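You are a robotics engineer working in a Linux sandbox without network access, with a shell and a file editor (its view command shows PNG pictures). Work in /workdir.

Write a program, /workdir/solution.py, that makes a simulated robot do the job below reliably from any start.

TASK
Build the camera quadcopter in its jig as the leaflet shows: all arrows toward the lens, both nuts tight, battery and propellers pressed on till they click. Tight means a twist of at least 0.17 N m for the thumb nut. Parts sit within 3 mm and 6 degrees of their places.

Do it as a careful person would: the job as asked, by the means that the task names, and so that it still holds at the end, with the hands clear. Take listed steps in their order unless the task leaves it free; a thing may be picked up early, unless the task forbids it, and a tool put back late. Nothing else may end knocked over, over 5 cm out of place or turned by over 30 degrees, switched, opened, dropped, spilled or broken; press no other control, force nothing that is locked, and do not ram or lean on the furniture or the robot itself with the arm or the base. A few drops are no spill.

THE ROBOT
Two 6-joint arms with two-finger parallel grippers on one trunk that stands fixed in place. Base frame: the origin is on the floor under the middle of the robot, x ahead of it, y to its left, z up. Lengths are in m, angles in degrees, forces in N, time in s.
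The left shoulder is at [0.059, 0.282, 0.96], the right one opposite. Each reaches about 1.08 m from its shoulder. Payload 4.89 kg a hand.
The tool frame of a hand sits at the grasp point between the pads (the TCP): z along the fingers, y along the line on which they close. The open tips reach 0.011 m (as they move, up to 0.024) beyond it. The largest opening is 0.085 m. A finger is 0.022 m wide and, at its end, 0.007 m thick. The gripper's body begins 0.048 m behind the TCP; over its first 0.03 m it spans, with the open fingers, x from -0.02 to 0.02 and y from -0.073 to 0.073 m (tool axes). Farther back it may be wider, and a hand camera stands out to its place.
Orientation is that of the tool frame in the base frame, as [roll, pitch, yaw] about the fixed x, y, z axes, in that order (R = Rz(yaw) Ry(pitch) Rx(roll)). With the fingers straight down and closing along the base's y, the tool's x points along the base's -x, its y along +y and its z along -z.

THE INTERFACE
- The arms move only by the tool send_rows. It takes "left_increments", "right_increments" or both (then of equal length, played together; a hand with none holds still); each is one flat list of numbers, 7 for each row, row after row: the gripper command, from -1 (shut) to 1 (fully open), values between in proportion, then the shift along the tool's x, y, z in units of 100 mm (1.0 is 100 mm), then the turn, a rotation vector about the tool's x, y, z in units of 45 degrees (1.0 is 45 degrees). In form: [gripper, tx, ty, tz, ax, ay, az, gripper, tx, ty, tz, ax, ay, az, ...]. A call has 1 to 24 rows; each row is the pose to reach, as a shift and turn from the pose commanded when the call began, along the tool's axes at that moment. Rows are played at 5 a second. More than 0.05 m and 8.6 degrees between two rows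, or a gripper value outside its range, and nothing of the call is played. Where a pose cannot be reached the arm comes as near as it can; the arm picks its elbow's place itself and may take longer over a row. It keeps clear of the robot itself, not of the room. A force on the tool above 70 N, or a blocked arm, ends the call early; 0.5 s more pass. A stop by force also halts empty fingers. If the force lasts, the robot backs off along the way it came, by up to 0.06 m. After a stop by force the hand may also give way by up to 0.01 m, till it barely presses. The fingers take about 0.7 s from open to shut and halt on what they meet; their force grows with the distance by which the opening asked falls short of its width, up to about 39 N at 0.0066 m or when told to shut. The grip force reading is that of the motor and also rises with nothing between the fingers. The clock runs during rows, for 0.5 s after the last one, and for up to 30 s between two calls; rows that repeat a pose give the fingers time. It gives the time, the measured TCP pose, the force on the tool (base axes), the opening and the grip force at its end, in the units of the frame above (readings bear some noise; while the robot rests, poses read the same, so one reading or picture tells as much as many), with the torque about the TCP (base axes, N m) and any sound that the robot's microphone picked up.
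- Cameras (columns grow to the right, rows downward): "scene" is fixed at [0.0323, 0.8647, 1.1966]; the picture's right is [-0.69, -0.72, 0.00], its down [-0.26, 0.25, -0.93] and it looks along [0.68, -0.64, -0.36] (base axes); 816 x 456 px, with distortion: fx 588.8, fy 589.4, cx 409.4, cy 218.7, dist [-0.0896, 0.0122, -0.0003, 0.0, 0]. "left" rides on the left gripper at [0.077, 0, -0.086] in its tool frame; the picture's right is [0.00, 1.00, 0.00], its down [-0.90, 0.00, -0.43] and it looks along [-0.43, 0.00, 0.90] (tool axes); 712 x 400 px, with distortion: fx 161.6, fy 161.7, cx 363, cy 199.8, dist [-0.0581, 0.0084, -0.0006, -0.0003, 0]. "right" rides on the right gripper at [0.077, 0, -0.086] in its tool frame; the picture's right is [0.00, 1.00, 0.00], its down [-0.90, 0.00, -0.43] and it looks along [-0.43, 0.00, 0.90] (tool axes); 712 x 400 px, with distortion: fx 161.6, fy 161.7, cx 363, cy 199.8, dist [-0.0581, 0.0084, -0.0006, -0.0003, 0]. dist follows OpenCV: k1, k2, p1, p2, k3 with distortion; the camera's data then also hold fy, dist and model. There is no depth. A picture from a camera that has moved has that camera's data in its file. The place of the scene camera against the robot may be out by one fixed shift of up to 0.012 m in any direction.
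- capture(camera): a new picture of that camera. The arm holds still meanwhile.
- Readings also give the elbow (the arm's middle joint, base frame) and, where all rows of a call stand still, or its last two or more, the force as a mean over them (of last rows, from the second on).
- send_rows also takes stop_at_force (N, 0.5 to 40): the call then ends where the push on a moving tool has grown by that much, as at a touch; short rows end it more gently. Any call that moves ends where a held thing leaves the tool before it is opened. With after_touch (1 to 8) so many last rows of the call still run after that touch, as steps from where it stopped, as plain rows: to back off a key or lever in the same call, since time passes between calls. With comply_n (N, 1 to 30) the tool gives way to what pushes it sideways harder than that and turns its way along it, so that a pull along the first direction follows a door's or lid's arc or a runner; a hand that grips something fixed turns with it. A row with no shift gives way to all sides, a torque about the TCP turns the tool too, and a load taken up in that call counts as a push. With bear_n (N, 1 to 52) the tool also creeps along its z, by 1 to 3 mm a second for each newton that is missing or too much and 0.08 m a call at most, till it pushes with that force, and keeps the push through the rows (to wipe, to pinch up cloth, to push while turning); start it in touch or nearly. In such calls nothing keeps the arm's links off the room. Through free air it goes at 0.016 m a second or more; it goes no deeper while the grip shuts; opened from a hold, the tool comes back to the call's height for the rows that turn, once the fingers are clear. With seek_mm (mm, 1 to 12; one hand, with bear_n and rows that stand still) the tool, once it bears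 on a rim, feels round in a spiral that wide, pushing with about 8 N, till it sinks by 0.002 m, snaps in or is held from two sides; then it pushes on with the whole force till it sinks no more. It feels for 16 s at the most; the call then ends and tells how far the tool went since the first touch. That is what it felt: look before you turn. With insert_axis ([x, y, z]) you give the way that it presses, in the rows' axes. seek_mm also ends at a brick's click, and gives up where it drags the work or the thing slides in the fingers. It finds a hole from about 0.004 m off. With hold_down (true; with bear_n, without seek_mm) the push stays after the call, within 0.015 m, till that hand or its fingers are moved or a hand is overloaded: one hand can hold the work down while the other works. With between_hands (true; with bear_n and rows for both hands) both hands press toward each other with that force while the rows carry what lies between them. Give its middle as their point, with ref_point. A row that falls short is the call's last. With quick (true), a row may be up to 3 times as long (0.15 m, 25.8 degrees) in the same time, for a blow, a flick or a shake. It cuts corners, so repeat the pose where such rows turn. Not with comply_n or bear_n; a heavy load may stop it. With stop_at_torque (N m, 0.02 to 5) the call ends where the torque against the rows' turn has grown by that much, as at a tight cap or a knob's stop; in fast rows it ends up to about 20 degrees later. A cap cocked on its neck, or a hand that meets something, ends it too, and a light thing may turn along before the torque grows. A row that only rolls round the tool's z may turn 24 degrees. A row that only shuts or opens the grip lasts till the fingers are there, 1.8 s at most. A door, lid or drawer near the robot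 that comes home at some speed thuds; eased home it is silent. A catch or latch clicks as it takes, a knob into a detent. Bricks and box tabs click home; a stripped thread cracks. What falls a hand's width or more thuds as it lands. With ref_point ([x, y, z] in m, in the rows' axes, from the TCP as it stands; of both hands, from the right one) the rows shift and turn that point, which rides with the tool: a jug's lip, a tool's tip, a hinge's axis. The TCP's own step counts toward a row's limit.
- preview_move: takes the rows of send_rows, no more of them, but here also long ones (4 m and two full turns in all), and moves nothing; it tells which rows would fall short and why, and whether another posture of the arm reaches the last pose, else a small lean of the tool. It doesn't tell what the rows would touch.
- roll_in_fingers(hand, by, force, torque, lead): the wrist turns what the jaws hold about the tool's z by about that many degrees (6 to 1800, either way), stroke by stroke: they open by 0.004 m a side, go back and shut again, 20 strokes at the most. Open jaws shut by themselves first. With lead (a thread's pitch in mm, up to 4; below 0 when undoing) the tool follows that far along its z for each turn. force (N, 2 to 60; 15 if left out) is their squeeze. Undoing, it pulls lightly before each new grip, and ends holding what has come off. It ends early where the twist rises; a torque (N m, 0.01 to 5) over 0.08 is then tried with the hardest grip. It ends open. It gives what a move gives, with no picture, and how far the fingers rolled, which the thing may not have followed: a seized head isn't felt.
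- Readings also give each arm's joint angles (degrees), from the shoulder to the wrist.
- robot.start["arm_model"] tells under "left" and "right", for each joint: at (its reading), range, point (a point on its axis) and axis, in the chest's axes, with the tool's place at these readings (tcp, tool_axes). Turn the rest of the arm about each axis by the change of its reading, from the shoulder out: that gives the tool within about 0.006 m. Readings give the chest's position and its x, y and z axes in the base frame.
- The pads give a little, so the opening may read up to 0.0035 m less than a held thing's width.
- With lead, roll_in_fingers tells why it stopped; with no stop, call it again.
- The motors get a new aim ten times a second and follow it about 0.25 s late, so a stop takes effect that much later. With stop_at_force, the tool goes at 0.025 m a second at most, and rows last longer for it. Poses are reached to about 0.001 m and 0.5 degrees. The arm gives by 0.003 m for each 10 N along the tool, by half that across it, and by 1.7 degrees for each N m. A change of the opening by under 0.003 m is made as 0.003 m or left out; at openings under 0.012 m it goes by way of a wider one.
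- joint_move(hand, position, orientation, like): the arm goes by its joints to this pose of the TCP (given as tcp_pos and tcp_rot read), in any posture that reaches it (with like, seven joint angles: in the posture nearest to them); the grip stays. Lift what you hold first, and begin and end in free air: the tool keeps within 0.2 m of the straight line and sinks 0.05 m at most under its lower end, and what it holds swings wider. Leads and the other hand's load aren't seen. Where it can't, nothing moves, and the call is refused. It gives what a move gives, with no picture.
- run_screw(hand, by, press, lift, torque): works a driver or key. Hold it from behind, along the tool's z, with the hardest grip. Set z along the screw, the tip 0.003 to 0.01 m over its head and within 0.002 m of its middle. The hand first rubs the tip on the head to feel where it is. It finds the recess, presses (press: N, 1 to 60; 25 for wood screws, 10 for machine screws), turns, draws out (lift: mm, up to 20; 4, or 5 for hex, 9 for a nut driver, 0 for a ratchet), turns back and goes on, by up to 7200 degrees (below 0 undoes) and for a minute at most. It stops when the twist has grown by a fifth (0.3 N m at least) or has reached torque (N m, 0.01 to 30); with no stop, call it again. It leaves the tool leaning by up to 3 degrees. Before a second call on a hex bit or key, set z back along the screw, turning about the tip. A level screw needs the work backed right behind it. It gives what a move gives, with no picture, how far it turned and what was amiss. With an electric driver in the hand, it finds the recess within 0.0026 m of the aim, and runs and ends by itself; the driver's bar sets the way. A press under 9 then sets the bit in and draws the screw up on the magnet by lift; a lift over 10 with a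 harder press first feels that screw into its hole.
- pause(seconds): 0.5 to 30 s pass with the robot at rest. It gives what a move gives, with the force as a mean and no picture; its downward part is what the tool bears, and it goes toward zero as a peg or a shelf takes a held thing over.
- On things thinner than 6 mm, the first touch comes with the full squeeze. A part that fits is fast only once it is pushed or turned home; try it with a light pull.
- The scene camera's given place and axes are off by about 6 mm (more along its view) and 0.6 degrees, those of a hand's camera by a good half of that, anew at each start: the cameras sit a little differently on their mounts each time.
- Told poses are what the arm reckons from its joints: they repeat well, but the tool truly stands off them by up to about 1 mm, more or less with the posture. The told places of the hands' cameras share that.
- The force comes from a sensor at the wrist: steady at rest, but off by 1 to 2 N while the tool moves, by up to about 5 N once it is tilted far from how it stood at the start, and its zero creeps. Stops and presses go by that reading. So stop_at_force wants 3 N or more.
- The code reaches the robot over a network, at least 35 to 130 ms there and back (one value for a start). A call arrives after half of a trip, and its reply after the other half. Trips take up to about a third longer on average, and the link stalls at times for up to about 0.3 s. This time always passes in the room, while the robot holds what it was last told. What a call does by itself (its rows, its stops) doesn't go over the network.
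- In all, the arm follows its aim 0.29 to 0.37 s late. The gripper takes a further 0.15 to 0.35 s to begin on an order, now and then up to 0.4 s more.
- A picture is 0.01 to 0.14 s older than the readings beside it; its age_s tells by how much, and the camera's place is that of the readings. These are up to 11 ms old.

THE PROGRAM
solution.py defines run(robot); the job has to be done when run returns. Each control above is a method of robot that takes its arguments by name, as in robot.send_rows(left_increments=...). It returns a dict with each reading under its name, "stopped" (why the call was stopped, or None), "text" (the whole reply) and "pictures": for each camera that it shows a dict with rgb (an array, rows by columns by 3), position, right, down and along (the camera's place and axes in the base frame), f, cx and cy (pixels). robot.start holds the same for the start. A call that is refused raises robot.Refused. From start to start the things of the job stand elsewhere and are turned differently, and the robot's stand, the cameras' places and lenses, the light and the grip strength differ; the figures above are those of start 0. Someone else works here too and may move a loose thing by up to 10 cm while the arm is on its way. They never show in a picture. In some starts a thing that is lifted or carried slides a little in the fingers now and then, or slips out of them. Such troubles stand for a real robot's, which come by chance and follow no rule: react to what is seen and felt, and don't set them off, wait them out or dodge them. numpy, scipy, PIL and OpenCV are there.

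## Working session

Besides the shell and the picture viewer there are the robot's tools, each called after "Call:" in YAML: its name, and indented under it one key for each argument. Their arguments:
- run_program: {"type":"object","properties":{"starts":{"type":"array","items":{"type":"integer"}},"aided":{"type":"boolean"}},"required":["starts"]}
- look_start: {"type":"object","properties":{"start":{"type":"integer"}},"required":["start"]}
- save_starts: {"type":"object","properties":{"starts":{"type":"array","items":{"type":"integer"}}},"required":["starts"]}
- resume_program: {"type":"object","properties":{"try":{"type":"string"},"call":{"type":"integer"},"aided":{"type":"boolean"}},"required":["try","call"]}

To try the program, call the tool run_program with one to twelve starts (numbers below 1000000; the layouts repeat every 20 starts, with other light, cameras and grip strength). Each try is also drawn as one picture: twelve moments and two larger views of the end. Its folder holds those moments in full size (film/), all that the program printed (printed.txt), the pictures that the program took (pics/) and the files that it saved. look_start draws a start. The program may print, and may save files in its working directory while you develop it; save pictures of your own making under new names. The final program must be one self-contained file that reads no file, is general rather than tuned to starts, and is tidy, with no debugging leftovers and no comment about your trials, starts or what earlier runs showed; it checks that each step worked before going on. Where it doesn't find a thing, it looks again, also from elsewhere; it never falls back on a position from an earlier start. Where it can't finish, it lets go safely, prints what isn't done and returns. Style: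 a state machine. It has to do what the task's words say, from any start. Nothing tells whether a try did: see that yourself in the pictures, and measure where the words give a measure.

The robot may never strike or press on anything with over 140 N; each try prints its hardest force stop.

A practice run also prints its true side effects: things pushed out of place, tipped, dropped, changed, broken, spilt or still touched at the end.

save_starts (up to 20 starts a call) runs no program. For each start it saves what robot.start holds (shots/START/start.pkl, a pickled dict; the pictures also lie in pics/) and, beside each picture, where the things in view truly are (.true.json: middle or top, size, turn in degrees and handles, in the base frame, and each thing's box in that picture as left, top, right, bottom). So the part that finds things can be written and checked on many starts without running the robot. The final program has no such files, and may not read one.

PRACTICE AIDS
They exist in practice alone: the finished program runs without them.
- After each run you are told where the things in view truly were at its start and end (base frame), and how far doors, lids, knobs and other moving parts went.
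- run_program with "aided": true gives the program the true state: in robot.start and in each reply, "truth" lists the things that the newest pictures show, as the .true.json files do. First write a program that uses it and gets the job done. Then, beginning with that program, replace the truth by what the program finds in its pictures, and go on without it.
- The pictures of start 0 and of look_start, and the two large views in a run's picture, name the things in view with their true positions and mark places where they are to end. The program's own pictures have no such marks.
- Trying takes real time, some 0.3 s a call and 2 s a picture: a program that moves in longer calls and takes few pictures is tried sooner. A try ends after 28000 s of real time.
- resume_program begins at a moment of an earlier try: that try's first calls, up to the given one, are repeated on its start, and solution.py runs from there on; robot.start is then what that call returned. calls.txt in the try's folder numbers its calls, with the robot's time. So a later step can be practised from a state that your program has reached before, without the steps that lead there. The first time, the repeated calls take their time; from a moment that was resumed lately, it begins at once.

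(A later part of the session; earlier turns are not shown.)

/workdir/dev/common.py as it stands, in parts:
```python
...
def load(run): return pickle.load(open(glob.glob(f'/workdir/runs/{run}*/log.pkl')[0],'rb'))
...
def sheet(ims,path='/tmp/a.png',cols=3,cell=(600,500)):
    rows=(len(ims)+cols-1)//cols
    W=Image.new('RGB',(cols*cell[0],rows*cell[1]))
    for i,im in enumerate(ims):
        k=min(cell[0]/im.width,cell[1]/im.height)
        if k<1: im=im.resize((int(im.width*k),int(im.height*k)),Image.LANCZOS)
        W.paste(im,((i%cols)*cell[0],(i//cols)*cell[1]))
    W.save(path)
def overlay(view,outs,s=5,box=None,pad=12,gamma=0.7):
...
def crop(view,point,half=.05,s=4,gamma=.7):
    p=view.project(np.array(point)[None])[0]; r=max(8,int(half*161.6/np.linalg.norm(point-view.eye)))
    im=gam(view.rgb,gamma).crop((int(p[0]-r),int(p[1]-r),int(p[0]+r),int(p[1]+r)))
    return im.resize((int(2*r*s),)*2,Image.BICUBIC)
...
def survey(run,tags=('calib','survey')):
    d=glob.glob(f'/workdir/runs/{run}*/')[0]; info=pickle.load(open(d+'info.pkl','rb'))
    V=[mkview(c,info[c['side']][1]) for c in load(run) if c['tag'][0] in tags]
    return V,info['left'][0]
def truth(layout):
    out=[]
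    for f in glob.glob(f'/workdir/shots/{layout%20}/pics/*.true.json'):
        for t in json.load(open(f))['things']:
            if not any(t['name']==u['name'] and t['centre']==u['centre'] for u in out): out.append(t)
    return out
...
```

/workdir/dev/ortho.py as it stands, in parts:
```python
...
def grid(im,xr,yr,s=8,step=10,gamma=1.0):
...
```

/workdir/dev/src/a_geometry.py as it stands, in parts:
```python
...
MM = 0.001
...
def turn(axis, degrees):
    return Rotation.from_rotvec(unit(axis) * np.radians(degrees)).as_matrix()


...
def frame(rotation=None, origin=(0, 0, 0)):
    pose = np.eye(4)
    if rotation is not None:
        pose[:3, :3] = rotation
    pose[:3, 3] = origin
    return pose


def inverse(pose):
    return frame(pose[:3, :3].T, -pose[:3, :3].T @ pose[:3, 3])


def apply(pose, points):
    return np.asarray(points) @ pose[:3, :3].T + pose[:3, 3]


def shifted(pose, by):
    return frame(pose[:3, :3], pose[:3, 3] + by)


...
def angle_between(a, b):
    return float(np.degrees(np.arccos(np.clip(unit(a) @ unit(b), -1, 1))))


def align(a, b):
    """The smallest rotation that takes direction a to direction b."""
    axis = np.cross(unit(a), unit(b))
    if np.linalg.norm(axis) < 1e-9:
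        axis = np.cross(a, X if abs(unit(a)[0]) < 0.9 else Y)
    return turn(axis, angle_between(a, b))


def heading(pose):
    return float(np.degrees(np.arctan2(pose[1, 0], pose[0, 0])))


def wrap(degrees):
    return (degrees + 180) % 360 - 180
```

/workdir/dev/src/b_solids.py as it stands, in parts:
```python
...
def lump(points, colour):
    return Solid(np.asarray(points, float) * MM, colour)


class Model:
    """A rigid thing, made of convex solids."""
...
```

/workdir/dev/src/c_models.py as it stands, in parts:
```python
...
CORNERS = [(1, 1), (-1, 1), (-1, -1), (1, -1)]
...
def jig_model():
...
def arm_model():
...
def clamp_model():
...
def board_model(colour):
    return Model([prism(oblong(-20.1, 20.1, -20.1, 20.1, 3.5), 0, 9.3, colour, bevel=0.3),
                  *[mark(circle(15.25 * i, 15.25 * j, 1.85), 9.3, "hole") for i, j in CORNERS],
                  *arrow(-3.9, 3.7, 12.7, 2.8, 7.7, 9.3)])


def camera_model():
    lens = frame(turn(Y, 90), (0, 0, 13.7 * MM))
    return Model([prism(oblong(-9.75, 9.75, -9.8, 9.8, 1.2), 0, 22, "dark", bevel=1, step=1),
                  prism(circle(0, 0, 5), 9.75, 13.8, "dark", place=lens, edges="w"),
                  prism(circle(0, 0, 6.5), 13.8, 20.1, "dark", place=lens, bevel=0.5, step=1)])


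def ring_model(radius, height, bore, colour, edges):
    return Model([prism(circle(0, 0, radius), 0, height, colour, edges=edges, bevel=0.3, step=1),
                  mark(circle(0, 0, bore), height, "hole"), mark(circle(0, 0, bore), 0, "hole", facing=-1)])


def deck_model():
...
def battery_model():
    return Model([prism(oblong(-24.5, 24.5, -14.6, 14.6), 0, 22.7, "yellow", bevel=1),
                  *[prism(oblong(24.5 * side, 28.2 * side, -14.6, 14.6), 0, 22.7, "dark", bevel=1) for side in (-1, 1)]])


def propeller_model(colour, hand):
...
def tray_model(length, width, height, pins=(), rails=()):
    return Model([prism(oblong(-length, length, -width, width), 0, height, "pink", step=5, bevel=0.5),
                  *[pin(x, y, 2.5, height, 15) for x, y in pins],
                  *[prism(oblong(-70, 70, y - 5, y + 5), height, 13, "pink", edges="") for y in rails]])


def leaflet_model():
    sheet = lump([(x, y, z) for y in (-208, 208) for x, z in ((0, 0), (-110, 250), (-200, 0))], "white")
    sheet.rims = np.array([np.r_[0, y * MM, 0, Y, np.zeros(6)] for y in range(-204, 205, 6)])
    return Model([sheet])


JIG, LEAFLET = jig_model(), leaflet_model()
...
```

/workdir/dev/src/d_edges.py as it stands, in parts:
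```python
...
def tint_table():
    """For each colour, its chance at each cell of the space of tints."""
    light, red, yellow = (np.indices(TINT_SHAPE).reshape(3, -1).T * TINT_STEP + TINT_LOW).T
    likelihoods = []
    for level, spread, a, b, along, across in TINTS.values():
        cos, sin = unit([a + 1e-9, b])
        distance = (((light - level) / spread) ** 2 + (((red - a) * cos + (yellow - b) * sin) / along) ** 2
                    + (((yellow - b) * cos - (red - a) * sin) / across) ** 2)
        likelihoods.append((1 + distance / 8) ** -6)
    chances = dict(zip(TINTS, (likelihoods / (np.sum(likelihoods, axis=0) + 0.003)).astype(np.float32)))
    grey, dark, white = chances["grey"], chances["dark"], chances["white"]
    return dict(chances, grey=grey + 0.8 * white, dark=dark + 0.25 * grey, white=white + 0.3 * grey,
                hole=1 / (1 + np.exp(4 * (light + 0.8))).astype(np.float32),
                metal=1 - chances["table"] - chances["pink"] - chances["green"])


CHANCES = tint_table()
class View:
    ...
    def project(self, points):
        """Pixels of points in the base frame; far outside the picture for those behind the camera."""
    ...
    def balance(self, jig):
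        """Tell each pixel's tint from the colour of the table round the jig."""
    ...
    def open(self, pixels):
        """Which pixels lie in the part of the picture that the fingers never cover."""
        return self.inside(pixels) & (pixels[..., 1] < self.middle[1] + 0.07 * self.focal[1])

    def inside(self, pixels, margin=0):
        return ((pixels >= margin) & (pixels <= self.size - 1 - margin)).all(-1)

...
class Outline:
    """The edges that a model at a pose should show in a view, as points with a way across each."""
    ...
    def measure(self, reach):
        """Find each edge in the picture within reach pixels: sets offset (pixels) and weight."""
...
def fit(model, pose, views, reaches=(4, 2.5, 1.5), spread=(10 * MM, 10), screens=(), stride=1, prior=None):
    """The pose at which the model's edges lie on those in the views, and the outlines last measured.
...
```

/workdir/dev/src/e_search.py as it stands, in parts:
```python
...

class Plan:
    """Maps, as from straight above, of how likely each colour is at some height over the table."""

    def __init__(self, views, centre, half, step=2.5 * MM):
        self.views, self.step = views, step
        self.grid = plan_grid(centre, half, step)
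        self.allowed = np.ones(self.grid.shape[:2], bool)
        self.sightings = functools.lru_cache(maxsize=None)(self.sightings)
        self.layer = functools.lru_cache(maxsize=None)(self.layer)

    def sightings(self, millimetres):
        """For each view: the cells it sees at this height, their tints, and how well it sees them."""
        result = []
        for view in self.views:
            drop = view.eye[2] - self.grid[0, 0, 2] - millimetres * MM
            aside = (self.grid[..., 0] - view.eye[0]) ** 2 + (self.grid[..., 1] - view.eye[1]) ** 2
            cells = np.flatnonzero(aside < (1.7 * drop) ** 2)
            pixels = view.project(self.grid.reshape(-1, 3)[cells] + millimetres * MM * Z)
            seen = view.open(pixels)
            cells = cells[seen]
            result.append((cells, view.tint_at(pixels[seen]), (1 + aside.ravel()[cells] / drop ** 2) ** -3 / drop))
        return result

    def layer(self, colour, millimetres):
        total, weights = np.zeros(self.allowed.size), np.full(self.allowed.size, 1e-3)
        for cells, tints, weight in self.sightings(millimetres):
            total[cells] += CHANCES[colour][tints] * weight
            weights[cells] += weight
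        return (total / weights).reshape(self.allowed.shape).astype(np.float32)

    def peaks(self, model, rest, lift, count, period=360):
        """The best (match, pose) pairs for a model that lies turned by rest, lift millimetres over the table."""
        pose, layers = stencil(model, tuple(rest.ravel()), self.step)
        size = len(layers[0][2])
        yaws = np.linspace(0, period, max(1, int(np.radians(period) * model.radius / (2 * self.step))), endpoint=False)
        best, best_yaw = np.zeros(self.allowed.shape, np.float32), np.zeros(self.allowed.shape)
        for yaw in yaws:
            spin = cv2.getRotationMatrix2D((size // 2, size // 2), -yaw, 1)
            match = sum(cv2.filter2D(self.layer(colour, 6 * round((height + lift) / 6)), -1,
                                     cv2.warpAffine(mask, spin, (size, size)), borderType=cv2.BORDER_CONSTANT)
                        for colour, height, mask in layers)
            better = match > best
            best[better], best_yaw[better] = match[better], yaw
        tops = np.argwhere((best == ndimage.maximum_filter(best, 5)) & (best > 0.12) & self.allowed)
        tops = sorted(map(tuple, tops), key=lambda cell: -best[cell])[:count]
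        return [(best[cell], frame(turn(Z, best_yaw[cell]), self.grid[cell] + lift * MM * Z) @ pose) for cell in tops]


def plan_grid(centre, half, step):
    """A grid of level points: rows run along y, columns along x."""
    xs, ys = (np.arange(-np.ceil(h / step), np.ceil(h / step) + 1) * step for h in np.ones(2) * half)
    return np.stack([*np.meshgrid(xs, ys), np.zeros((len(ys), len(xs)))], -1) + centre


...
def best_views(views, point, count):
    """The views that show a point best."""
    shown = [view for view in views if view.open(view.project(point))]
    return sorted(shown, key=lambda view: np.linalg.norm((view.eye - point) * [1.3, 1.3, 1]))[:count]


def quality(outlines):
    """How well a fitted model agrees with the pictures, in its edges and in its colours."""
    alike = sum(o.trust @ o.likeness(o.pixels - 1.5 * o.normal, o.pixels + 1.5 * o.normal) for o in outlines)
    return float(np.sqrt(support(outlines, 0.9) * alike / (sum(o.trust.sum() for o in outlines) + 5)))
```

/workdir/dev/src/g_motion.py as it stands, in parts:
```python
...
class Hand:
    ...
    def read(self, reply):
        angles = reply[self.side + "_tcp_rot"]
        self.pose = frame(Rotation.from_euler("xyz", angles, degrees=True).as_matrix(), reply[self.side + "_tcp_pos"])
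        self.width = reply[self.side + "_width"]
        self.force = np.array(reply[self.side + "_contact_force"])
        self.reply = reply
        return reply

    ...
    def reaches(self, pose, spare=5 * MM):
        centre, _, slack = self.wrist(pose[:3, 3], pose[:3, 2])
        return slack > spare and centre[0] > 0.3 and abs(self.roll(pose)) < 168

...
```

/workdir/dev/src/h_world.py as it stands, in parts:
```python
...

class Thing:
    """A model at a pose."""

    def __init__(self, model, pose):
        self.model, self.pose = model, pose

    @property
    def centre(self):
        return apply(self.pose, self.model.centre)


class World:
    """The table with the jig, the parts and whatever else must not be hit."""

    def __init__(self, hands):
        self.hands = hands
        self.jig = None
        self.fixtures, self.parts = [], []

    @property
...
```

```bash
cd /workdir; python - <<'E'
import re
p='dev/src/c_models.py'; s=open(p).read()
a=s.index('def leaflet_model'); 
s=s[:a]+'''JIG = jig_model()
LEAFLET = Model([lump([(x, y, z) for y in (-216, 216) for x, z in ((5, 0), (-85, 270), (-195, 0))], "white")])
'''
s+='''

class Kind:
    """One sort of thing: how many there are, after what turn it looks the same, and how else it may lie."""

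    def __init__(self, name, model, count=1, period=360, rests=()):
        self.name, self.model, self.count, self.period = name, model, count, period
        self.rests = [np.eye(3), *rests]


class Thing:
    """A model at a pose."""

    def __init__(self, model, pose, kind=None):
        self.model, self.pose, self.kind = model, pose, kind
        self.quality = 1.0

    @property
    def centre(self):
        return apply(self.pose, self.model.centre)

    def gap(self, points):
        return self.model.gap(apply(inverse(self.pose), points))


ON_SIDE, ASLANT = turn(X, 90), turn(X, 45)
TRAYS = [Kind("propeller board", tray_model(114, 33.7, 8, pins=[(x, 0) for x in (-84, -28, 28, 84)]), period=180),
         Kind("plate rest", tray_model(74, 74, 4, rails=(-35, 35)), period=180),
         Kind("hardware board", tray_model(44.7, 44.7, 8, pins=[(28 * i, 28 * j) for i, j in CORNERS]), period=90)]
ARM = Kind("motor arm", arm_model(), 4)
CLAMP = Kind("clamp plate", clamp_model())
DECK = Kind("top deck", deck_model())
BATTERY = Kind("battery", battery_model(), period=180)
SPEED = Kind("speed controller", board_model("red"))
FLIGHT = Kind("flight controller", board_model("purple"))
GREEN = Kind("green propeller", propeller_model("green", 1), 2, 180, [ON_SIDE])
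ORANGE = Kind("orange propeller", propeller_model("orange", -1), 2, 180, [ON_SIDE])
NUT = Kind("thumb nut", ring_model(12, 14, 3.1, "red", "tw"), 2, 0, [ASLANT])
SLEEVE = Kind("spacer sleeve", ring_model(6.35, 26.3, 3.15, "yellow", "tbw"), 2, 0, [ON_SIDE])
LENS = Kind("flight camera", camera_model())
PARTS = [ARM, CLAMP, DECK, BATTERY, SPEED, FLIGHT, GREEN, ORANGE, NUT, SLEEVE, LENS]
'''
open(p,'w').write(s)
p='dev/src/h_world.py'; s=open(p).read()
a=s.index('class Thing'); b=s.index('class World')
open(p,'w').write(s[:a]+s[b:])
p='dev/src/f_jig.py'; s=open(p).read()
s+='''

def find_leaflet(views, jig):
    """The pose of the leaflet that stands behind the jig, by the white line of its foot."""
    plan = Plan(views, apply(jig, (-0.25, 0, 0)), (0.15, 0.5), 5 * MM)
    patch = plan_grid(np.zeros(3), (0.14, 0.24), plan.step)
    best = (-1, None)
    for yaw in range(-30, 31, 2):
        rotation = turn(Z, heading(jig) + yaw)
        x, y = np.moveaxis(patch @ rotation, -1, 0)[:2]
        foot = (abs(x + 0.01) < 0.01) & (abs(y) < 0.208)
        beside = (abs(x) < 0.02) & (abs(y) < 0.235) & ~foot
        match = cv2.filter2D(plan.layer("white", 0), -1, (foot / foot.sum() - beside / beside.sum()).astype(np.float32),
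                             borderType=cv2.BORDER_CONSTANT)
        if match.max() > best[0]:
            best = match.max(), frame(rotation, plan.grid.reshape(-1, 3)[match.argmax()])
    return best[1], best[0]
'''
open(p,'w').write(s)
p='dev/src/e_search.py'; s=open(p).read()
s+='''

def screens_near(thing, others):
    """Those of the others that may stand between a camera and the thing."""
    return [(other.model, other.pose) for other in others if other is not thing
            and np.linalg.norm(other.centre - thing.centre) < other.model.radius + thing.model.radius + 0.03]


def overlap(thing, others):
    """The share of a thing's surface that lies well inside any of the others."""
    skin = apply(thing.pose, thing.model.skin[::1 + len(thing.model.skin) // 300])
    gaps = [model.gap(apply(inverse(pose), skin)) for model, pose in screens_near(thing, others)]
    return float(np.mean(np.min(gaps, axis=0) < -1.2 * MM)) if gaps else 0.0


def refine(thing, views, others, table, reaches=(7, 5, 3, 2), stride=2):
    """Fit a thing to the views; one that stands level on the table is held to that."""
    model, screens = thing.model, screens_near(thing, others)
    pose, outlines = fit(model, thing.pose, views, reaches, (10 * MM, 15), screens, stride)
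    level = frame(align(pose[:3, 2], Z) @ pose[:3, :3])
    level = shifted(level, apply(pose, model.centre) - apply(level, model.centre))
    level[2, 3] = table
    thing.pose, thing.quality = pose, quality(outlines)
    if np.abs(apply(pose, model.vertices) - apply(level, model.vertices)).max() < 4 * MM:
        pose, outlines = fit(model, level, views, reaches[-2:], ((0.01, 0.01, 1e-5), (0.01, 0.01, 15)), screens, stride)
        if quality(outlines) > 0.88 * thing.quality:
            thing.pose, thing.quality = pose, quality(outlines)
    return thing


def search(kind, wanted, plan, known):
    """The best matches for a kind in the plan, wanted at the most, that take no known thing's place."""
    table, found = plan.grid[0, 0, 2], []
    for lift, rest in sorted(itertools.product((0, 7, 14), kind.rests), key=lambda pair: pair[0] + 10 * (pair[1][2, 2] < 1)):
        sure = [thing for thing in found if thing.quality > SURE]
        if len(sure) >= wanted:
            break
        period = kind.period if rest[2, 2] == 1 else 360
        seeds = [Thing(kind.model, pose, kind) for _, pose in plan.peaks(kind.model, rest, lift, 40, period)]
        gaps = [other.gap(np.reshape([seed.centre for seed in seeds], (-1, 3))) for other in known + sure]
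        seeds = [seed for seed, gap in zip(seeds, np.min(gaps, axis=0)) if gap > (kind not in TRAYS) * 2.5 * MM]
        for seed in seeds[:wanted - len(sure) + 2]:
            refine(seed, best_views(plan.views, seed.centre, 5), known, table)
            if seed.quality > DOUBTFUL and overlap(seed, known) < 0.1:
                found.append(seed)
        ranked, found = sorted(found, key=lambda thing: -thing.quality), []
        for thing in ranked:
            if all(other.gap(thing.centre[None])[0] > 4 * MM and overlap(thing, [other]) < 0.1 for other in found):
                found.append(thing)
    return found[:wanted]
'''
s=s.replace("class Plan:","SURE, DOUBTFUL = 0.55, 0.15\n\n\nclass Plan:")
open(p,'w').write(s)
E
cat > dev/detect.py <<'E'
import sys; sys.path[:0]=['/workdir/dev']
from common import *
from f_jig import *
cv2.setNumThreads(1)
OFF={ARM:0,GREEN:0,ORANGE:0}
def detect(s):
    V,J=survey(f'00{7 if s<52 else 6}_start{s}'); [v.balance(J) for v in V]
    known=[Thing(JIG,J),Thing(LEAFLET,find_leaflet(V,J)[0])]
    centre=apply(J,(-.03,0,0))
    coarse=Plan(V,centre,(.27,.6),5*MM); plan=Plan(V,centre,(.27,.6))
    for k in TRAYS: known+=search(k,1,coarse,known)
    for k in PARTS: known+=search(k,k.count,plan,known)
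    return V,known
if __name__=='__main__':
  for s in map(int,sys.argv[1:]):
    t=time.time(); V,known=detect(s); TR=truth(s); txt=f'{s} {time.time()-t:.0f}s'
    for k in TRAYS+PARTS:
        mine=[t for t in known if t.kind is k]; txt+=' '+k.name[:3]+':'+'MISSING'*(k.count-len(mine))
        for t in mine:
            tt=[u for u in TR if u['name'].endswith(k.name)]; txt+=f'{t.quality*100:.0f}'
            if tt:
                u=min(tt,key=lambda u:np.linalg.norm(u['centre']-t.centre)); e=np.linalg.norm(u['centre']-t.centre)*1000
                tilt=angle_between(t.pose[:3,2],Z); dy=(heading(t.pose)-u['yaw']-OFF.get(k,-90)+(k.period or 1)/2)%(k.period or 1)-(k.period or 1)/2
                if (e>2.5 or abs(tilt-u['tilt'])>4 or (abs(dy)>3 and k not in TRAYS)) and (e<30 or len(tt)==k.count): txt+=f'(e{e:.0f} y{dy:.0f} t{tilt:.0f}/{u["tilt"]})'
            txt+=','
    print(txt,flush=True)
    pickle.dump([(t.kind.name if t.kind else None,t.pose,t.quality) for t in known],open(f'/workdir/dev/found/{s%20}.pkl','wb'))
E
mkdir -p dev/found; export OMP_NUM_THREADS=1 OPENBLAS_NUM_THREADS=1; (python dev/detect.py $(seq 40 49) > /tmp/d1.txt 2>&1 &  python dev/detect.py $(seq 50 59) > /tmp/d2.txt 2>&1; wait); cat /tmp/d1.txt /tmp/d2.txt
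```

```text
40 8s pro:76, pla:26, har:76, mot:77,76,69,57, cla:70, top:67, bat:62, spe:74, fli:64, gre:79,71, ora:73,71, thu:76,75, spa:71,67, fli:69,
41 8s pro:69, pla:30, har:67, mot:76,76,70,70, cla:75, top:64, bat:57, spe:71, fli:70, gre:70,70, ora:73,73, thu:71,70, spa:72,67, fli:76,
42 7s pro:63, pla:34, har:76, mot:75,70,69,68, cla:66, top:71, bat:60, spe:74, fli:74, gre:74,74, ora:80(e1 y3 t0/0),74, thu:80,73, spa:79,76, fli:23(e486 y-174 t25/0),
43 8s pro:72, pla:42, har:71, mot:71,69,69,68, cla:77, top:71, bat:61, spe:76, fli:73, gre:75,67, ora:74,71, thu:74,74, spa:75,75, fli:36(e3 y159 t21/0),
44 8s pro:72, pla:29, har:60, mot:70,68,64,59, cla:62, top:58, bat:50, spe:60, fli:63, gre:71,68, ora:73,58(e1 y3 t0/2), thu:66,64, spa:61,58, fli:74,
45 7s pro:68, pla:29, har:67, mot:76,71,68,63, cla:74, top:63, bat:56, spe:63, fli:66, gre:77,65, ora:71,70, thu:74,69, spa:73,67, fli:73,
46 8s pro:67, pla:40, har:71, mot:75,74,69,66, cla:69, top:69, bat:64, spe:69, fli:50, gre:72,66, ora:78,69, thu:75,74, spa:83,59, fli:24(e525 y33 t0/0),
47 10s pro:72, pla:36, har:59, mot:71,69,69,64, cla:67, top:64, bat:54, spe:63, fli:69, gre:75,63, ora:74,70, thu:71,66, spa:57,53, fli:64,
48 10s pro:54, pla:37, har:71, mot:69,63,62,61, cla:71, top:67, bat:60, spe:71, fli:69, gre:84,75, ora:72,69, thu:76,70, spa:74,73, fli:67,
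49 8s pro:73, pla:28, har:79, mot:68,67,61,59, cla:76, top:67, bat:65, spe:59, fli:66, gre:62,61, ora:72,66, thu:77,72, spa:67,48, fli:39(e465 y162 t34/0),
50 11s pro:65, pla:28, har:66, mot:72,70,70,64, cla:69, top:65, bat:53, spe:55, fli:65, gre:72,65, ora:79,77, thu:77,66, spa:66,53, fli:67,
51 7s pro:72, pla:43, har:67, mot:74,72,66,63, cla:75, top:66, bat:64, spe:65, fli:74, gre:82,73, ora:82,78, thu:69,66, spa:80,64(e1 y-0 t108/72), fli:70,
52 8s pro:62, pla:29, har:72, mot:72,67,64,61(e3 y-1 t6/0), cla:80, top:71, bat:60, spe:80, fli:80, gre:72,70, ora:78,69, thu:77,70, spa:75,71, fli:75,
53 9s pro:59, pla:50, har:74, mot:71,71,63,63, cla:81, top:70, bat:56, spe:77, fli:68, gre:72,71, ora:76,65, thu:81,77, spa:79,71, fli:70,
54 10s pro:79, pla:44, har:65, mot:78,78,72,72, cla:69, top:72, bat:56, spe:61, fli:65, gre:74,72, ora:76,65, thu:78,76, spa:78,72, fli:42(e555 y70 t13/0),
55 8s pro:60, pla:23, har:78, mot:72,67,66,66, cla:81, top:67, bat:48, spe:59, fli:74, gre:81,60(e1 y-2 t6/0), ora:65,65, thu:66,62, spa:74,62, fli:25(e222 y-49 t30/0),
56 8s pro:65, pla:33, har:70, mot:63,62,58,58, cla:71, top:68, bat:56, spe:63, fli:64, gre:74,72, ora:79,67, thu:72,71, spa:74,69, fli:24(e703 y100 t4/0),
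57 8s pro:58, pla:42, har:72, mot:63,63,58,58, cla:72, top:68, bat:50, spe:73, fli:75, gre:65,63, ora:68,56, thu:80,73, spa:72,69, fli:71,
58 8s pro:75, pla:28, har:72, mot:70,69,64,57, cla:70, top:63, bat:56, spe:66, fli:78, gre:71,70, ora:74,73, thu:75,72, spa:77,75, fli:42(e271 y86 t32/0),
59 8s pro:62, pla:33, har:75, mot:72,68,66,63, cla:72, top:70, bat:58, spe:76, fli:70, gre:84,74, ora:80,73, thu:78,77, spa:77,73, fli:67,
```

```bash
cd /workdir; cat > /tmp/l.py <<'E'
import sys; sys.path[:0]=['/workdir/dev']
from detect import *
ims=[]
for s in (42,43,46,49,54,55):
    V,J=survey(f'00{7 if s<52 else 6}_start{s}'); [v.balance(J) for v in V]
    plan=Plan(V,apply(J,(-.03,0,0)),(.29,.63))
    u=[u for u in truth(s) if u['name']=='flight camera'][0]; c=np.array(u['centre'])
    P=plan.peaks(LENS.model,np.eye(3),0,40)
    print(s,[(i,round(float(m),2),round(wrap(heading(T)-u['yaw']+90))) for i,(m,T) in enumerate(P) if np.linalg.norm(apply(T,LENS.model.centre)-c)<.015],round(float(P[0][0]),2))
    if s in(42,43,46):
        ims+=[crop(v,c,.03,6) for v in best_views(V,c,2)]
        ims.append(Image.fromarray((plan.layer('table',0).T*255).astype('u1')).rotate(90,expand=True))
        F=[f for f in pickle.load(open(f'dev/found/{s%20}.pkl','rb')) if f[0]=='plate rest'][0][1]
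        v=best_views(V,F[:3,3],1)[0]; ims.append(overlay(v,[Outline(v,TRAYS[1].model,F).measure(4)],3))
sheet(ims,cols=4,cell=(480,330))
E
python /tmp/l.py
```

```text
42 [(10, 0.45, 11)] 0.6
43 [(1, 0.52, 158)] 0.59
46 [(27, 0.4, 92)] 0.61
49 [(9, 0.48, 0)] 0.57
54 [(4, 0.5, 8)] 0.68
55 [(9, 0.46, -7)] 0.59
```

View /tmp/a.png

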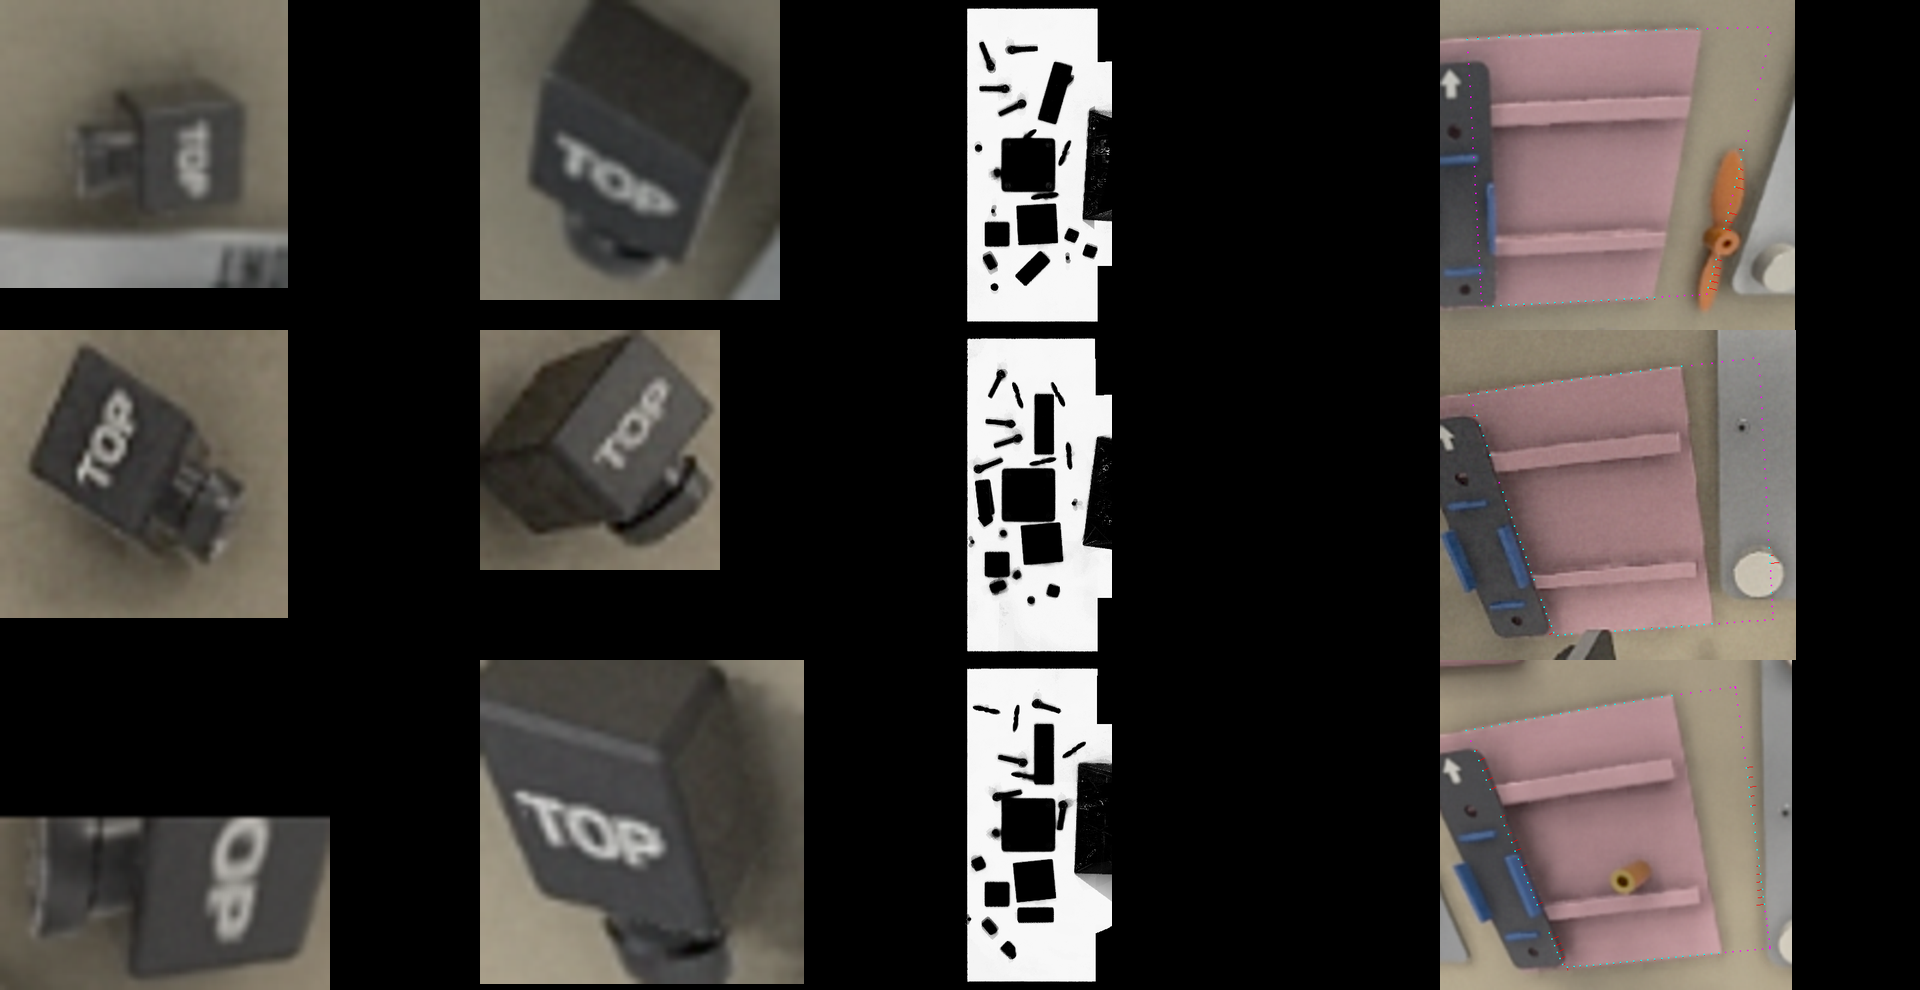

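```bash
cd /workdir; python - <<'E'
p='dev/src/d_edges.py'; s=open(p).read()
s=s.replace('''    return dict(chances, grey=grey + 0.8 * white, dark=dark + 0.25 * grey, white=white + 0.3 * grey,
''','''    return dict(chances, grey=grey + 0.8 * white, dark=dark + 0.25 * grey, white=white + 0.3 * grey,
                pink=chances["pink"] + 0.7 * (dark + chances["blue"]),
''')
open(p,'w').write(s)
p='dev/src/c_models.py'; s=open(p).read()
s=s.replace('''    def __init__(self, name, model, count=1, period=360, rests=()):
        self.name, self.model, self.count, self.period = name, model, count, period
        self.rests = [np.eye(3), *rests]
''','''    def __init__(self, name, model, count=1, period=360, rests=(), square=False):
        self.name, self.model, self.count, self.period = name, model, count, period
        self.rests = [np.eye(3), *rests]
        self.lookalikes = [frame(turn(Z, yaw)) for yaw in range(0, 360, 90 if square else 360)]
''')
s=s.replace('board_model("red"))','board_model("red"), square=True)').replace('board_model("purple"))','board_model("purple"), square=True)').replace('LENS = Kind("flight camera", camera_model())','LENS = Kind("flight camera", camera_model(), square=True)')
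open(p,'w').write(s)
p='dev/src/e_search.py'; s=open(p).read()
s=s.replace('''        self.allowed = np.ones(self.grid.shape[:2], bool)
''','''        self.shape = self.grid.shape[:2]
''').replace('self.allowed.size','np.prod(self.shape)').replace('self.allowed.shape','self.shape').replace(' & (best > 0.12) & self.allowed',' & (best > 0.12)')
s=s.replace('''    def peaks(self''','''    def tabletop(self):
        """The outline of the largest patch that has the table's colour."""
        patches = ndimage.label(ndimage.binary_opening(self.layer("table", 0) > 0.6, iterations=2))[0]
        return ConvexHull(self.grid[patches == 1 + np.bincount(patches.ravel())[1:].argmax()][:, :2]).equations

    def peaks(self''')
s=s.replace('def search(kind, wanted, plan, known):','def search(kind, wanted, plan, known, rim):')
s=s.replace('''plan.peaks(kind.model, rest, lift, 40, period)]
''','''plan.peaks(kind.model, rest, lift, 60, period)]
        seeds = [seed for seed in seeds if inset(rim, seed.centre) > 3 * MM]
''')
s=s.replace('''            refine(seed, best_views(plan.views, seed.centre, 5), known, table)
            if seed.quality > DOUBTFUL and overlap(seed, known) < 0.1:
                found.append(seed)
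''','''            for lookalike in kind.lookalikes:
                thing = refine(Thing(kind.model, seed.pose @ lookalike, kind), best_views(plan.views, seed.centre, 5), known, table)
                if thing.quality > DOUBTFUL and overlap(thing, known) < 0.1:
                    found.append(thing)
''')
s=s.replace('''def screens_near''','''def inset(rim, points):
    """How far inside a convex outline, given by its sides' equations, the points lie."""
    return -(points[..., :2] @ rim[:, :2].T + rim[:, 2]).max(-1)


def screens_near''')
open(p,'w').write(s)
p='dev/detect.py'; s=open(p).read()
s=s.replace("    for k in TRAYS: known","    rim=coarse.tabletop()\n    for k in TRAYS: known").replace(",known)",",known,rim)")
s=s.replace("txt+=f'{t.quality*100:.0f}'","txt+=f'{t.quality*100:.0f}'*(t.quality<.55)")
open(p,'w').write(s)
E
export OMP_NUM_THREADS=1 OPENBLAS_NUM_THREADS=1; (python dev/detect.py $(seq 40 49) > /tmp/d1.txt 2>&1 &  python dev/detect.py $(seq 50 59) > /tmp/d2.txt 2>&1; wait); cat /tmp/d1.txt /tmp/d2.txt | sed -E 's/ [a-z]{3}:,+( |$)/ /g; s/ [a-z]{3}:,+( |$)/ /g'
```

```text
40 8s pla:49, top:, gre:,, fli:,
41 8s pla:55, top:, gre:,, fli:,
42 7s mot:,,,, spe:, ora:(e1 y3 t0/0),, 
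43 8s mot:,,,, spe:, thu:,, 
44 9s pla:40, top:, bat:50, ora:,(e1 y3 t0/2), 
45 7s pla:52, top:, gre:,, fli:,
46 9s mot:,,,, spe:, fli:50, spa:,, fli:34(e232 y-136 t12/0),
47 10s pla:54, top:, bat:54, ora:,, spa:,53, 
48 10s pro:53, cla:, fli:, spa:,, 
49 10s pla:52, top:, gre:,, spa:,49, 
50 11s pla:48, top:, bat:53, spe:55, thu:,, spa:,53, 
51 8s pla:54, top:, gre:,, spa:,(e1 y0 t107/72), 
52 8s pla:51, mot:,,,(e3 y-1 t6/0), spe:, thu:,, 
53 9s pla:51, top:, gre:,, fli:,
54 9s pla:46, top:, gre:,, fli:42(e555 y70 t13/0),
55 9s pla:55, top:, bat:48, spe:(e1 y90 t0/0), gre:,(e1 y-2 t6/0), fli:46,
56 8s mot:,,,, spe:, thu:,, 
57 9s pla:52, top:, bat:50, ora:,, 
58 8s mot:,,,, spe:, thu:,, 
59 9s pro:51, cla:, fli:, spa:,, 
```

```bash
cd /workdir; cat > /tmp/l.py <<'E'
import sys; sys.path[:0]=['/workdir/dev']
from detect import *
ims=[]
for s,nm in ((46,LENS),(54,LENS),(55,LENS),(55,SPEED),(47,SPEED),(49,SLEEVE)):
    V,J=survey(f'00{7 if s<52 else 6}_start{s}'); [v.balance(J) for v in V]
    F=[f for f in pickle.load(open(f'dev/found/{s%20}.pkl','rb')) if f[0]==nm.name][-1][1]
    c=apply(F,nm.model.centre)
    ims+=[overlay(v,[Outline(v,nm.model,F).measure(2)],6,pad=16) for v in best_views(V,c,3)]
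    u=[u for u in truth(s) if u['name']==nm.name][0]; c=np.array(u['centre'])
    ims+=[crop(v,c,.045,5) for v in best_views(V,c,1)]
sheet(ims,cols=8,cell=(240,240))
E
python /tmp/l.py
```

```text
(no output)
```

View /tmp/a.png

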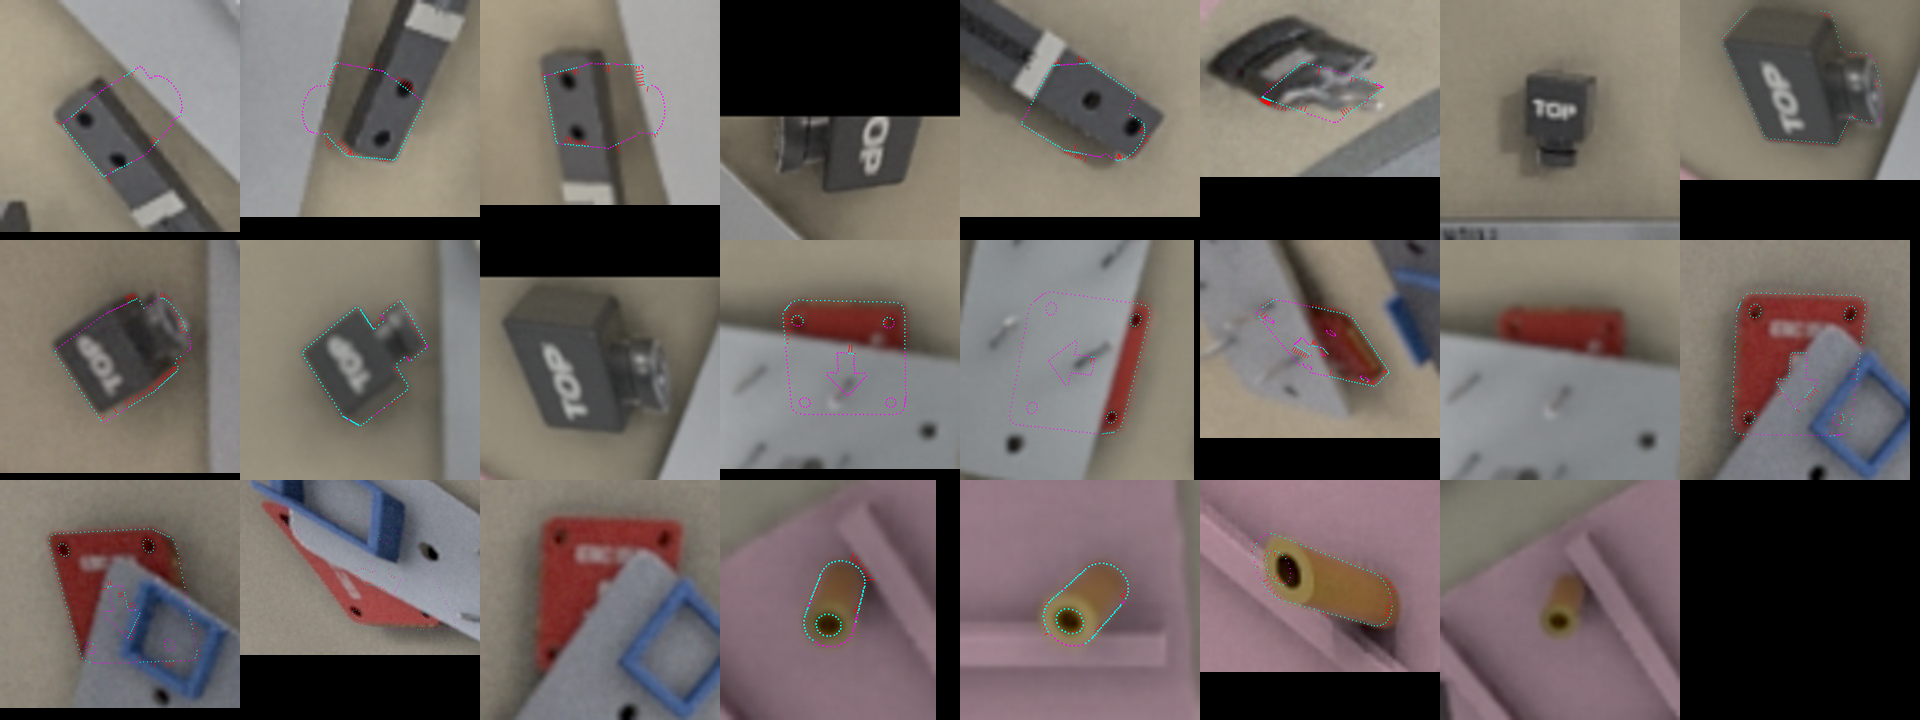

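```bash
cd /workdir; python - <<'E'
p='dev/src/e_search.py'; s=open(p).read()
a=s.index('def search(')
s=s[:a]+'''def seeds(kind, plan, known, rim):
    """Poses at which a kind might lie, the likeliest first: flat on the table, then higher up, then tipped."""
    for rest, lift in itertools.product(kind.rests, (0, 7, 14)):
        poses = [pose for _, pose in plan.peaks(kind.model, rest, lift, 60, kind.period if rest[2, 2] == 1 else 360)]
        centres = np.reshape([apply(pose, kind.model.centre) for pose in poses], (-1, 3))
        free = np.min([other.gap(centres) for other in known], axis=0) > (kind not in TRAYS) * 2.5 * MM
        yield from list(itertools.compress(poses, free & (inset(rim, centres) > 3 * MM)))[:kind.count + (3 if lift else 8)]


def search(kind, wanted, plan, known, rim):
    """The best matches for a kind in the plan, wanted at the most, that take no known thing's place."""
    found = []
    for seed in seeds(kind, plan, known, rim):
        centre = apply(seed, kind.model.centre)
        if any(thing.quality > SURE and thing.gap(centre[None])[0] < 8 * MM for thing in found):
            continue
        views = best_views(plan.views, centre, 5)
        tried = [refine(Thing(kind.model, seed @ lookalike, kind), views, known, plan.level)
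                 for lookalike in kind.lookalikes if views]
        ranked = found + [thing for thing in tried if thing.quality > DOUBTFUL and overlap(thing, known) < 0.1]
        found = []
        for thing in sorted(ranked, key=lambda thing: -thing.quality):
            if all(other.gap(thing.centre[None])[0] > 4 * MM and overlap(thing, [other]) < 0.1 for other in found):
                found.append(thing)
        if sum(thing.quality > SURE for thing in found) >= wanted:
            break
    return found[:wanted]
'''
s=s.replace("self.views, self.step = views, step","self.views, self.step, self.level = views, step, centre[2]").replace("self.grid[0, 0, 2]","self.level")
open(p,'w').write(s)
E
export OMP_NUM_THREADS=1 OPENBLAS_NUM_THREADS=1; (python dev/detect.py $(seq 40 49) > /tmp/d1.txt 2>&1 &  python dev/detect.py $(seq 50 59) > /tmp/d2.txt 2>&1; wait); cat /tmp/d1.txt /tmp/d2.txt | sed -E 's/[a-z]{3}:,+( |$)//g'
```

```text
40 9s pla:49, 
41 10s pla:55, 
42 8s ora:(e1 y3 t0/0),, 
43 10s 
44 11s pla:40, bat:50, ora:,(e1 y3 t0/2), 
45 10s pla:52, 
46 13s fli:50, fli:34(e232 y-136 t12/0),
47 13s pla:54, bat:54, spa:,53, 
48 9s pro:53, 
49 10s pla:52, spa:,49, 
50 16s pla:48, bat:53, spe:55, spa:,53, 
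51 9s pla:54, spa:,(e1 y0 t107/72), 
52 10s pla:51, mot:,,,(e3 y-1 t6/0), 
53 11s pla:51, 
54 11s pla:46, 
55 13s pla:55, bat:48, spe:(e1 y90 t0/0), gre:,(e1 y-2 t6/0), fli:46,
56 9s 
57 9s pla:52, bat:50, 
58 8s 
59 9s pro:51, 
```

```bash
cd /workdir; cat > /tmp/l.py <<'E'
import sys; sys.path[:0]=['/workdir/dev']
from detect import *
s=46
V,J=survey(f'00{7 if s<52 else 6}_start{s}'); [v.balance(J) for v in V]
K={k.name:k for k in TRAYS+PARTS}
known=[Thing(K[n].model,T,K[n]) for n,T,q in pickle.load(open(f'dev/found/{s%20}.pkl','rb'))[2:-1]]+[Thing(JIG,J)]
plan=Plan(V,apply(J,(-.03,0,0)),(.27,.6)); rim=plan.tabletop()
u=[u for u in truth(s) if u['name']=='flight camera'][0]; c=np.array(u['centre'])
for T in seeds(LENS,plan,known,rim): print((apply(T,LENS.model.centre)-c).round(3),round(heading(T)))
ims=[crop(v,c,.045,5) for v in best_views(V,c,5)]
i=np.unravel_index(np.linalg.norm(plan.grid-c,axis=2).argmin(),plan.shape)
for h in(12,18,24): ims.append(Image.fromarray((plan.layer('dark',h)[i[0]-20:i[0]+20,i[1]-20:i[1]+20]*200).astype('u1')).resize((240,240)))
sheet(ims,cols=8,cell=(240,240))
E
python /tmp/l.py
```

```text
[0.338 0.212 0.   ] 0
[ 0.01 -0.    0.  ] 43
[0.395 0.227 0.   ] 158
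[ 0.408 -0.133  0.   ] 158
[0.34 0.27 0.  ] 173
[0.23  0.027 0.   ] 101
[ 0.415 -0.088  0.   ] -43
[0.23  0.037 0.   ] 101
[0.233 0.1   0.   ] -101
[0.235 0.472 0.007] -14
[0.178 0.485 0.007] 0
[0.075 0.282 0.007] 173
[0.34  0.207 0.007] -86
[0.235 0.472 0.014] -14
[0.338 0.212 0.014] -86
[0.175 0.482 0.014] -14
[ 0.215 -0.223  0.014] 86
```

View /tmp/a.png

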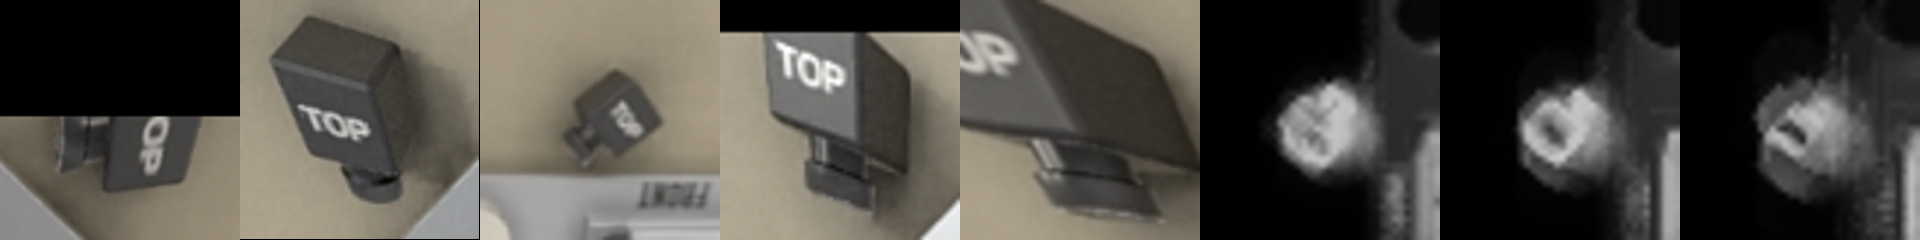

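```bash
cd /workdir; python - <<'E'
p='dev/src/e_search.py'; s=open(p).read()
s=s.replace('''            total[cells] += CHANCES[colour][tints] * weight
''','''            total[cells] += np.sqrt(CHANCES[colour][tints]) * weight
''').replace("return (total / weights).reshape(self.shape).astype(np.float32)","return np.square(total / weights).reshape(self.shape).astype(np.float32)")
s=s.replace("(1 + aside.ravel()[cells] / drop ** 2) ** -3 / drop","(1 + aside.ravel()[cells] / drop ** 2) ** -4 / drop")
s=s.replace("shown = [view for view in views if view.open(view.project(point))]","shown = [view for view in views if view.open(view.project(point)) and view.inside(view.project(point), 15)]")
s=s.replace("reaches=(7, 5, 3, 2), stride=2","reaches=(9, 7, 5, 3, 2), stride=2")
open(p,'w').write(s)
E
export OMP_NUM_THREADS=1 OPENBLAS_NUM_THREADS=1; (python dev/detect.py $(seq 40 49) > /tmp/d1.txt 2>&1 &  python dev/detect.py $(seq 50 59) > /tmp/d2.txt 2>&1; wait); cat /tmp/d1.txt /tmp/d2.txt | sed -E 's/[a-z]{3}:,+( |$)//g'
```

```text
40 10s pla:48, 
41 10s pla:55, 
42 8s ora:(e1 y3 t0/0),, 
43 8s 
44 12s pla:38, bat:50, 
45 10s pla:52, 
46 12s fli:50, fli:33(e232 y-140 t44/0),
47 12s bat:54, spa:,54, 
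48 9s 
49 10s spa:,54, 
50 17s pla:48, bat:54, spe:51, fli:(e3 y-0 t1/0), spa:,53, 
51 10s spa:,(e1 y0 t108/72), 
52 11s pla:48, mot:,,,(e4 y-1 t7/0), gre:,(e2 y-3 t1/0), 
53 11s pla:50, 
54 11s pla:46, 
55 12s pla:55, bat:52, spe:(e1 y90 t0/0), gre:,(e1 y-2 t8/0), fli:46,
56 9s 
57 10s pla:53, bat:50, 
58 8s 
59 8s 
```

```bash
cd /workdir; df -h . | tail -1; du -sh runs; ls runs/007_start43 runs/007_start43/pics | head -30; head -c 600 runs/007_start43/pics/*right.json | head -c 700; head -5 runs/007_start43/calls.txt | cut -c1-200; python - <<'E'
import json,glob
for l in (7,12,15,11,6,9):
    T=[]
    for f in glob.glob(f'/workdir/shots/{l}/pics/*.true.json'):
        for t in json.load(open(f))['things']:
            if t['tilt']>3 and (t['name'],t['tilt']) not in T: T.append((t['name'],t['tilt']))
    print(l,T)
E
```

```text
/dev/vda        252G  2.5G   79G   4% /
1017M	runs
runs/007_start43:
calls.txt
film
film.png
info.pkl
log.pkl
pics
printed.txt
solution.py

runs/007_start43/pics:
000_left.json
000_left.png
000_right.json
000_right.png
000_scene.json
000_scene.png
002_right.json
002_right.png
004_left.json
004_left.png
008_right.json
008_right.png
011_right.json
011_right.png
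013_right.json
013_right.png
015_right.json
015_right.png
018_right.json
==> runs/007_start43/pics/000_right.json <==
{"position": [0.5654, -0.0749, 1.0826], "right": [-0.0005, 1.0, -0.001], "down": [0.9028, 0.0009, 0.4298], "along": [0.4298, -0.0006, -0.9028], "f": 161.6, "cx": 363.0, "cy": 199.8, "fy": 161.7, "dist": [-0.0581, 0.0084, -0.0006, -0.0003, 0], "model": "radial", "age_s": 0.1}
==> runs/007_start43/pics/002_right.json <==
{"position": [0.5568, -0.1898, 1.0888], "right": [-0.0033, 1.0, -0.0033], "down": [0.7936, 0.0047, 0.6084], "along": [0.6084, -0.0006, -0.7936], "f": 161.6, "cx": 363.0, "cy": 199.8, "fy": 161.7, "dist": [-0.0581, 0.0084, -0.0006, -0.0003, 0], "model": "radial", "age_s": 0.091}
==> runs/007_start43/pics/008_right.json <==
{"position1 1.3 s send_rows
2 1.4 s capture
3 3.3 s send_rows
4 3.4 s capture
5 6.5 s send_rows
7 [('clamp plate', 5), ('green propeller', 96)]
12 [('clamp plate', 8), ('green propeller', 96)]
15 [('clamp plate', 7), ('orange propeller', 96)]
11 [('spacer sleeve', 72), ('orange propeller', 12)]
6 [('orange propeller', 7), ('thumb nut', 44)]
9 [('green propeller', 14), ('thumb nut', 43)]
```

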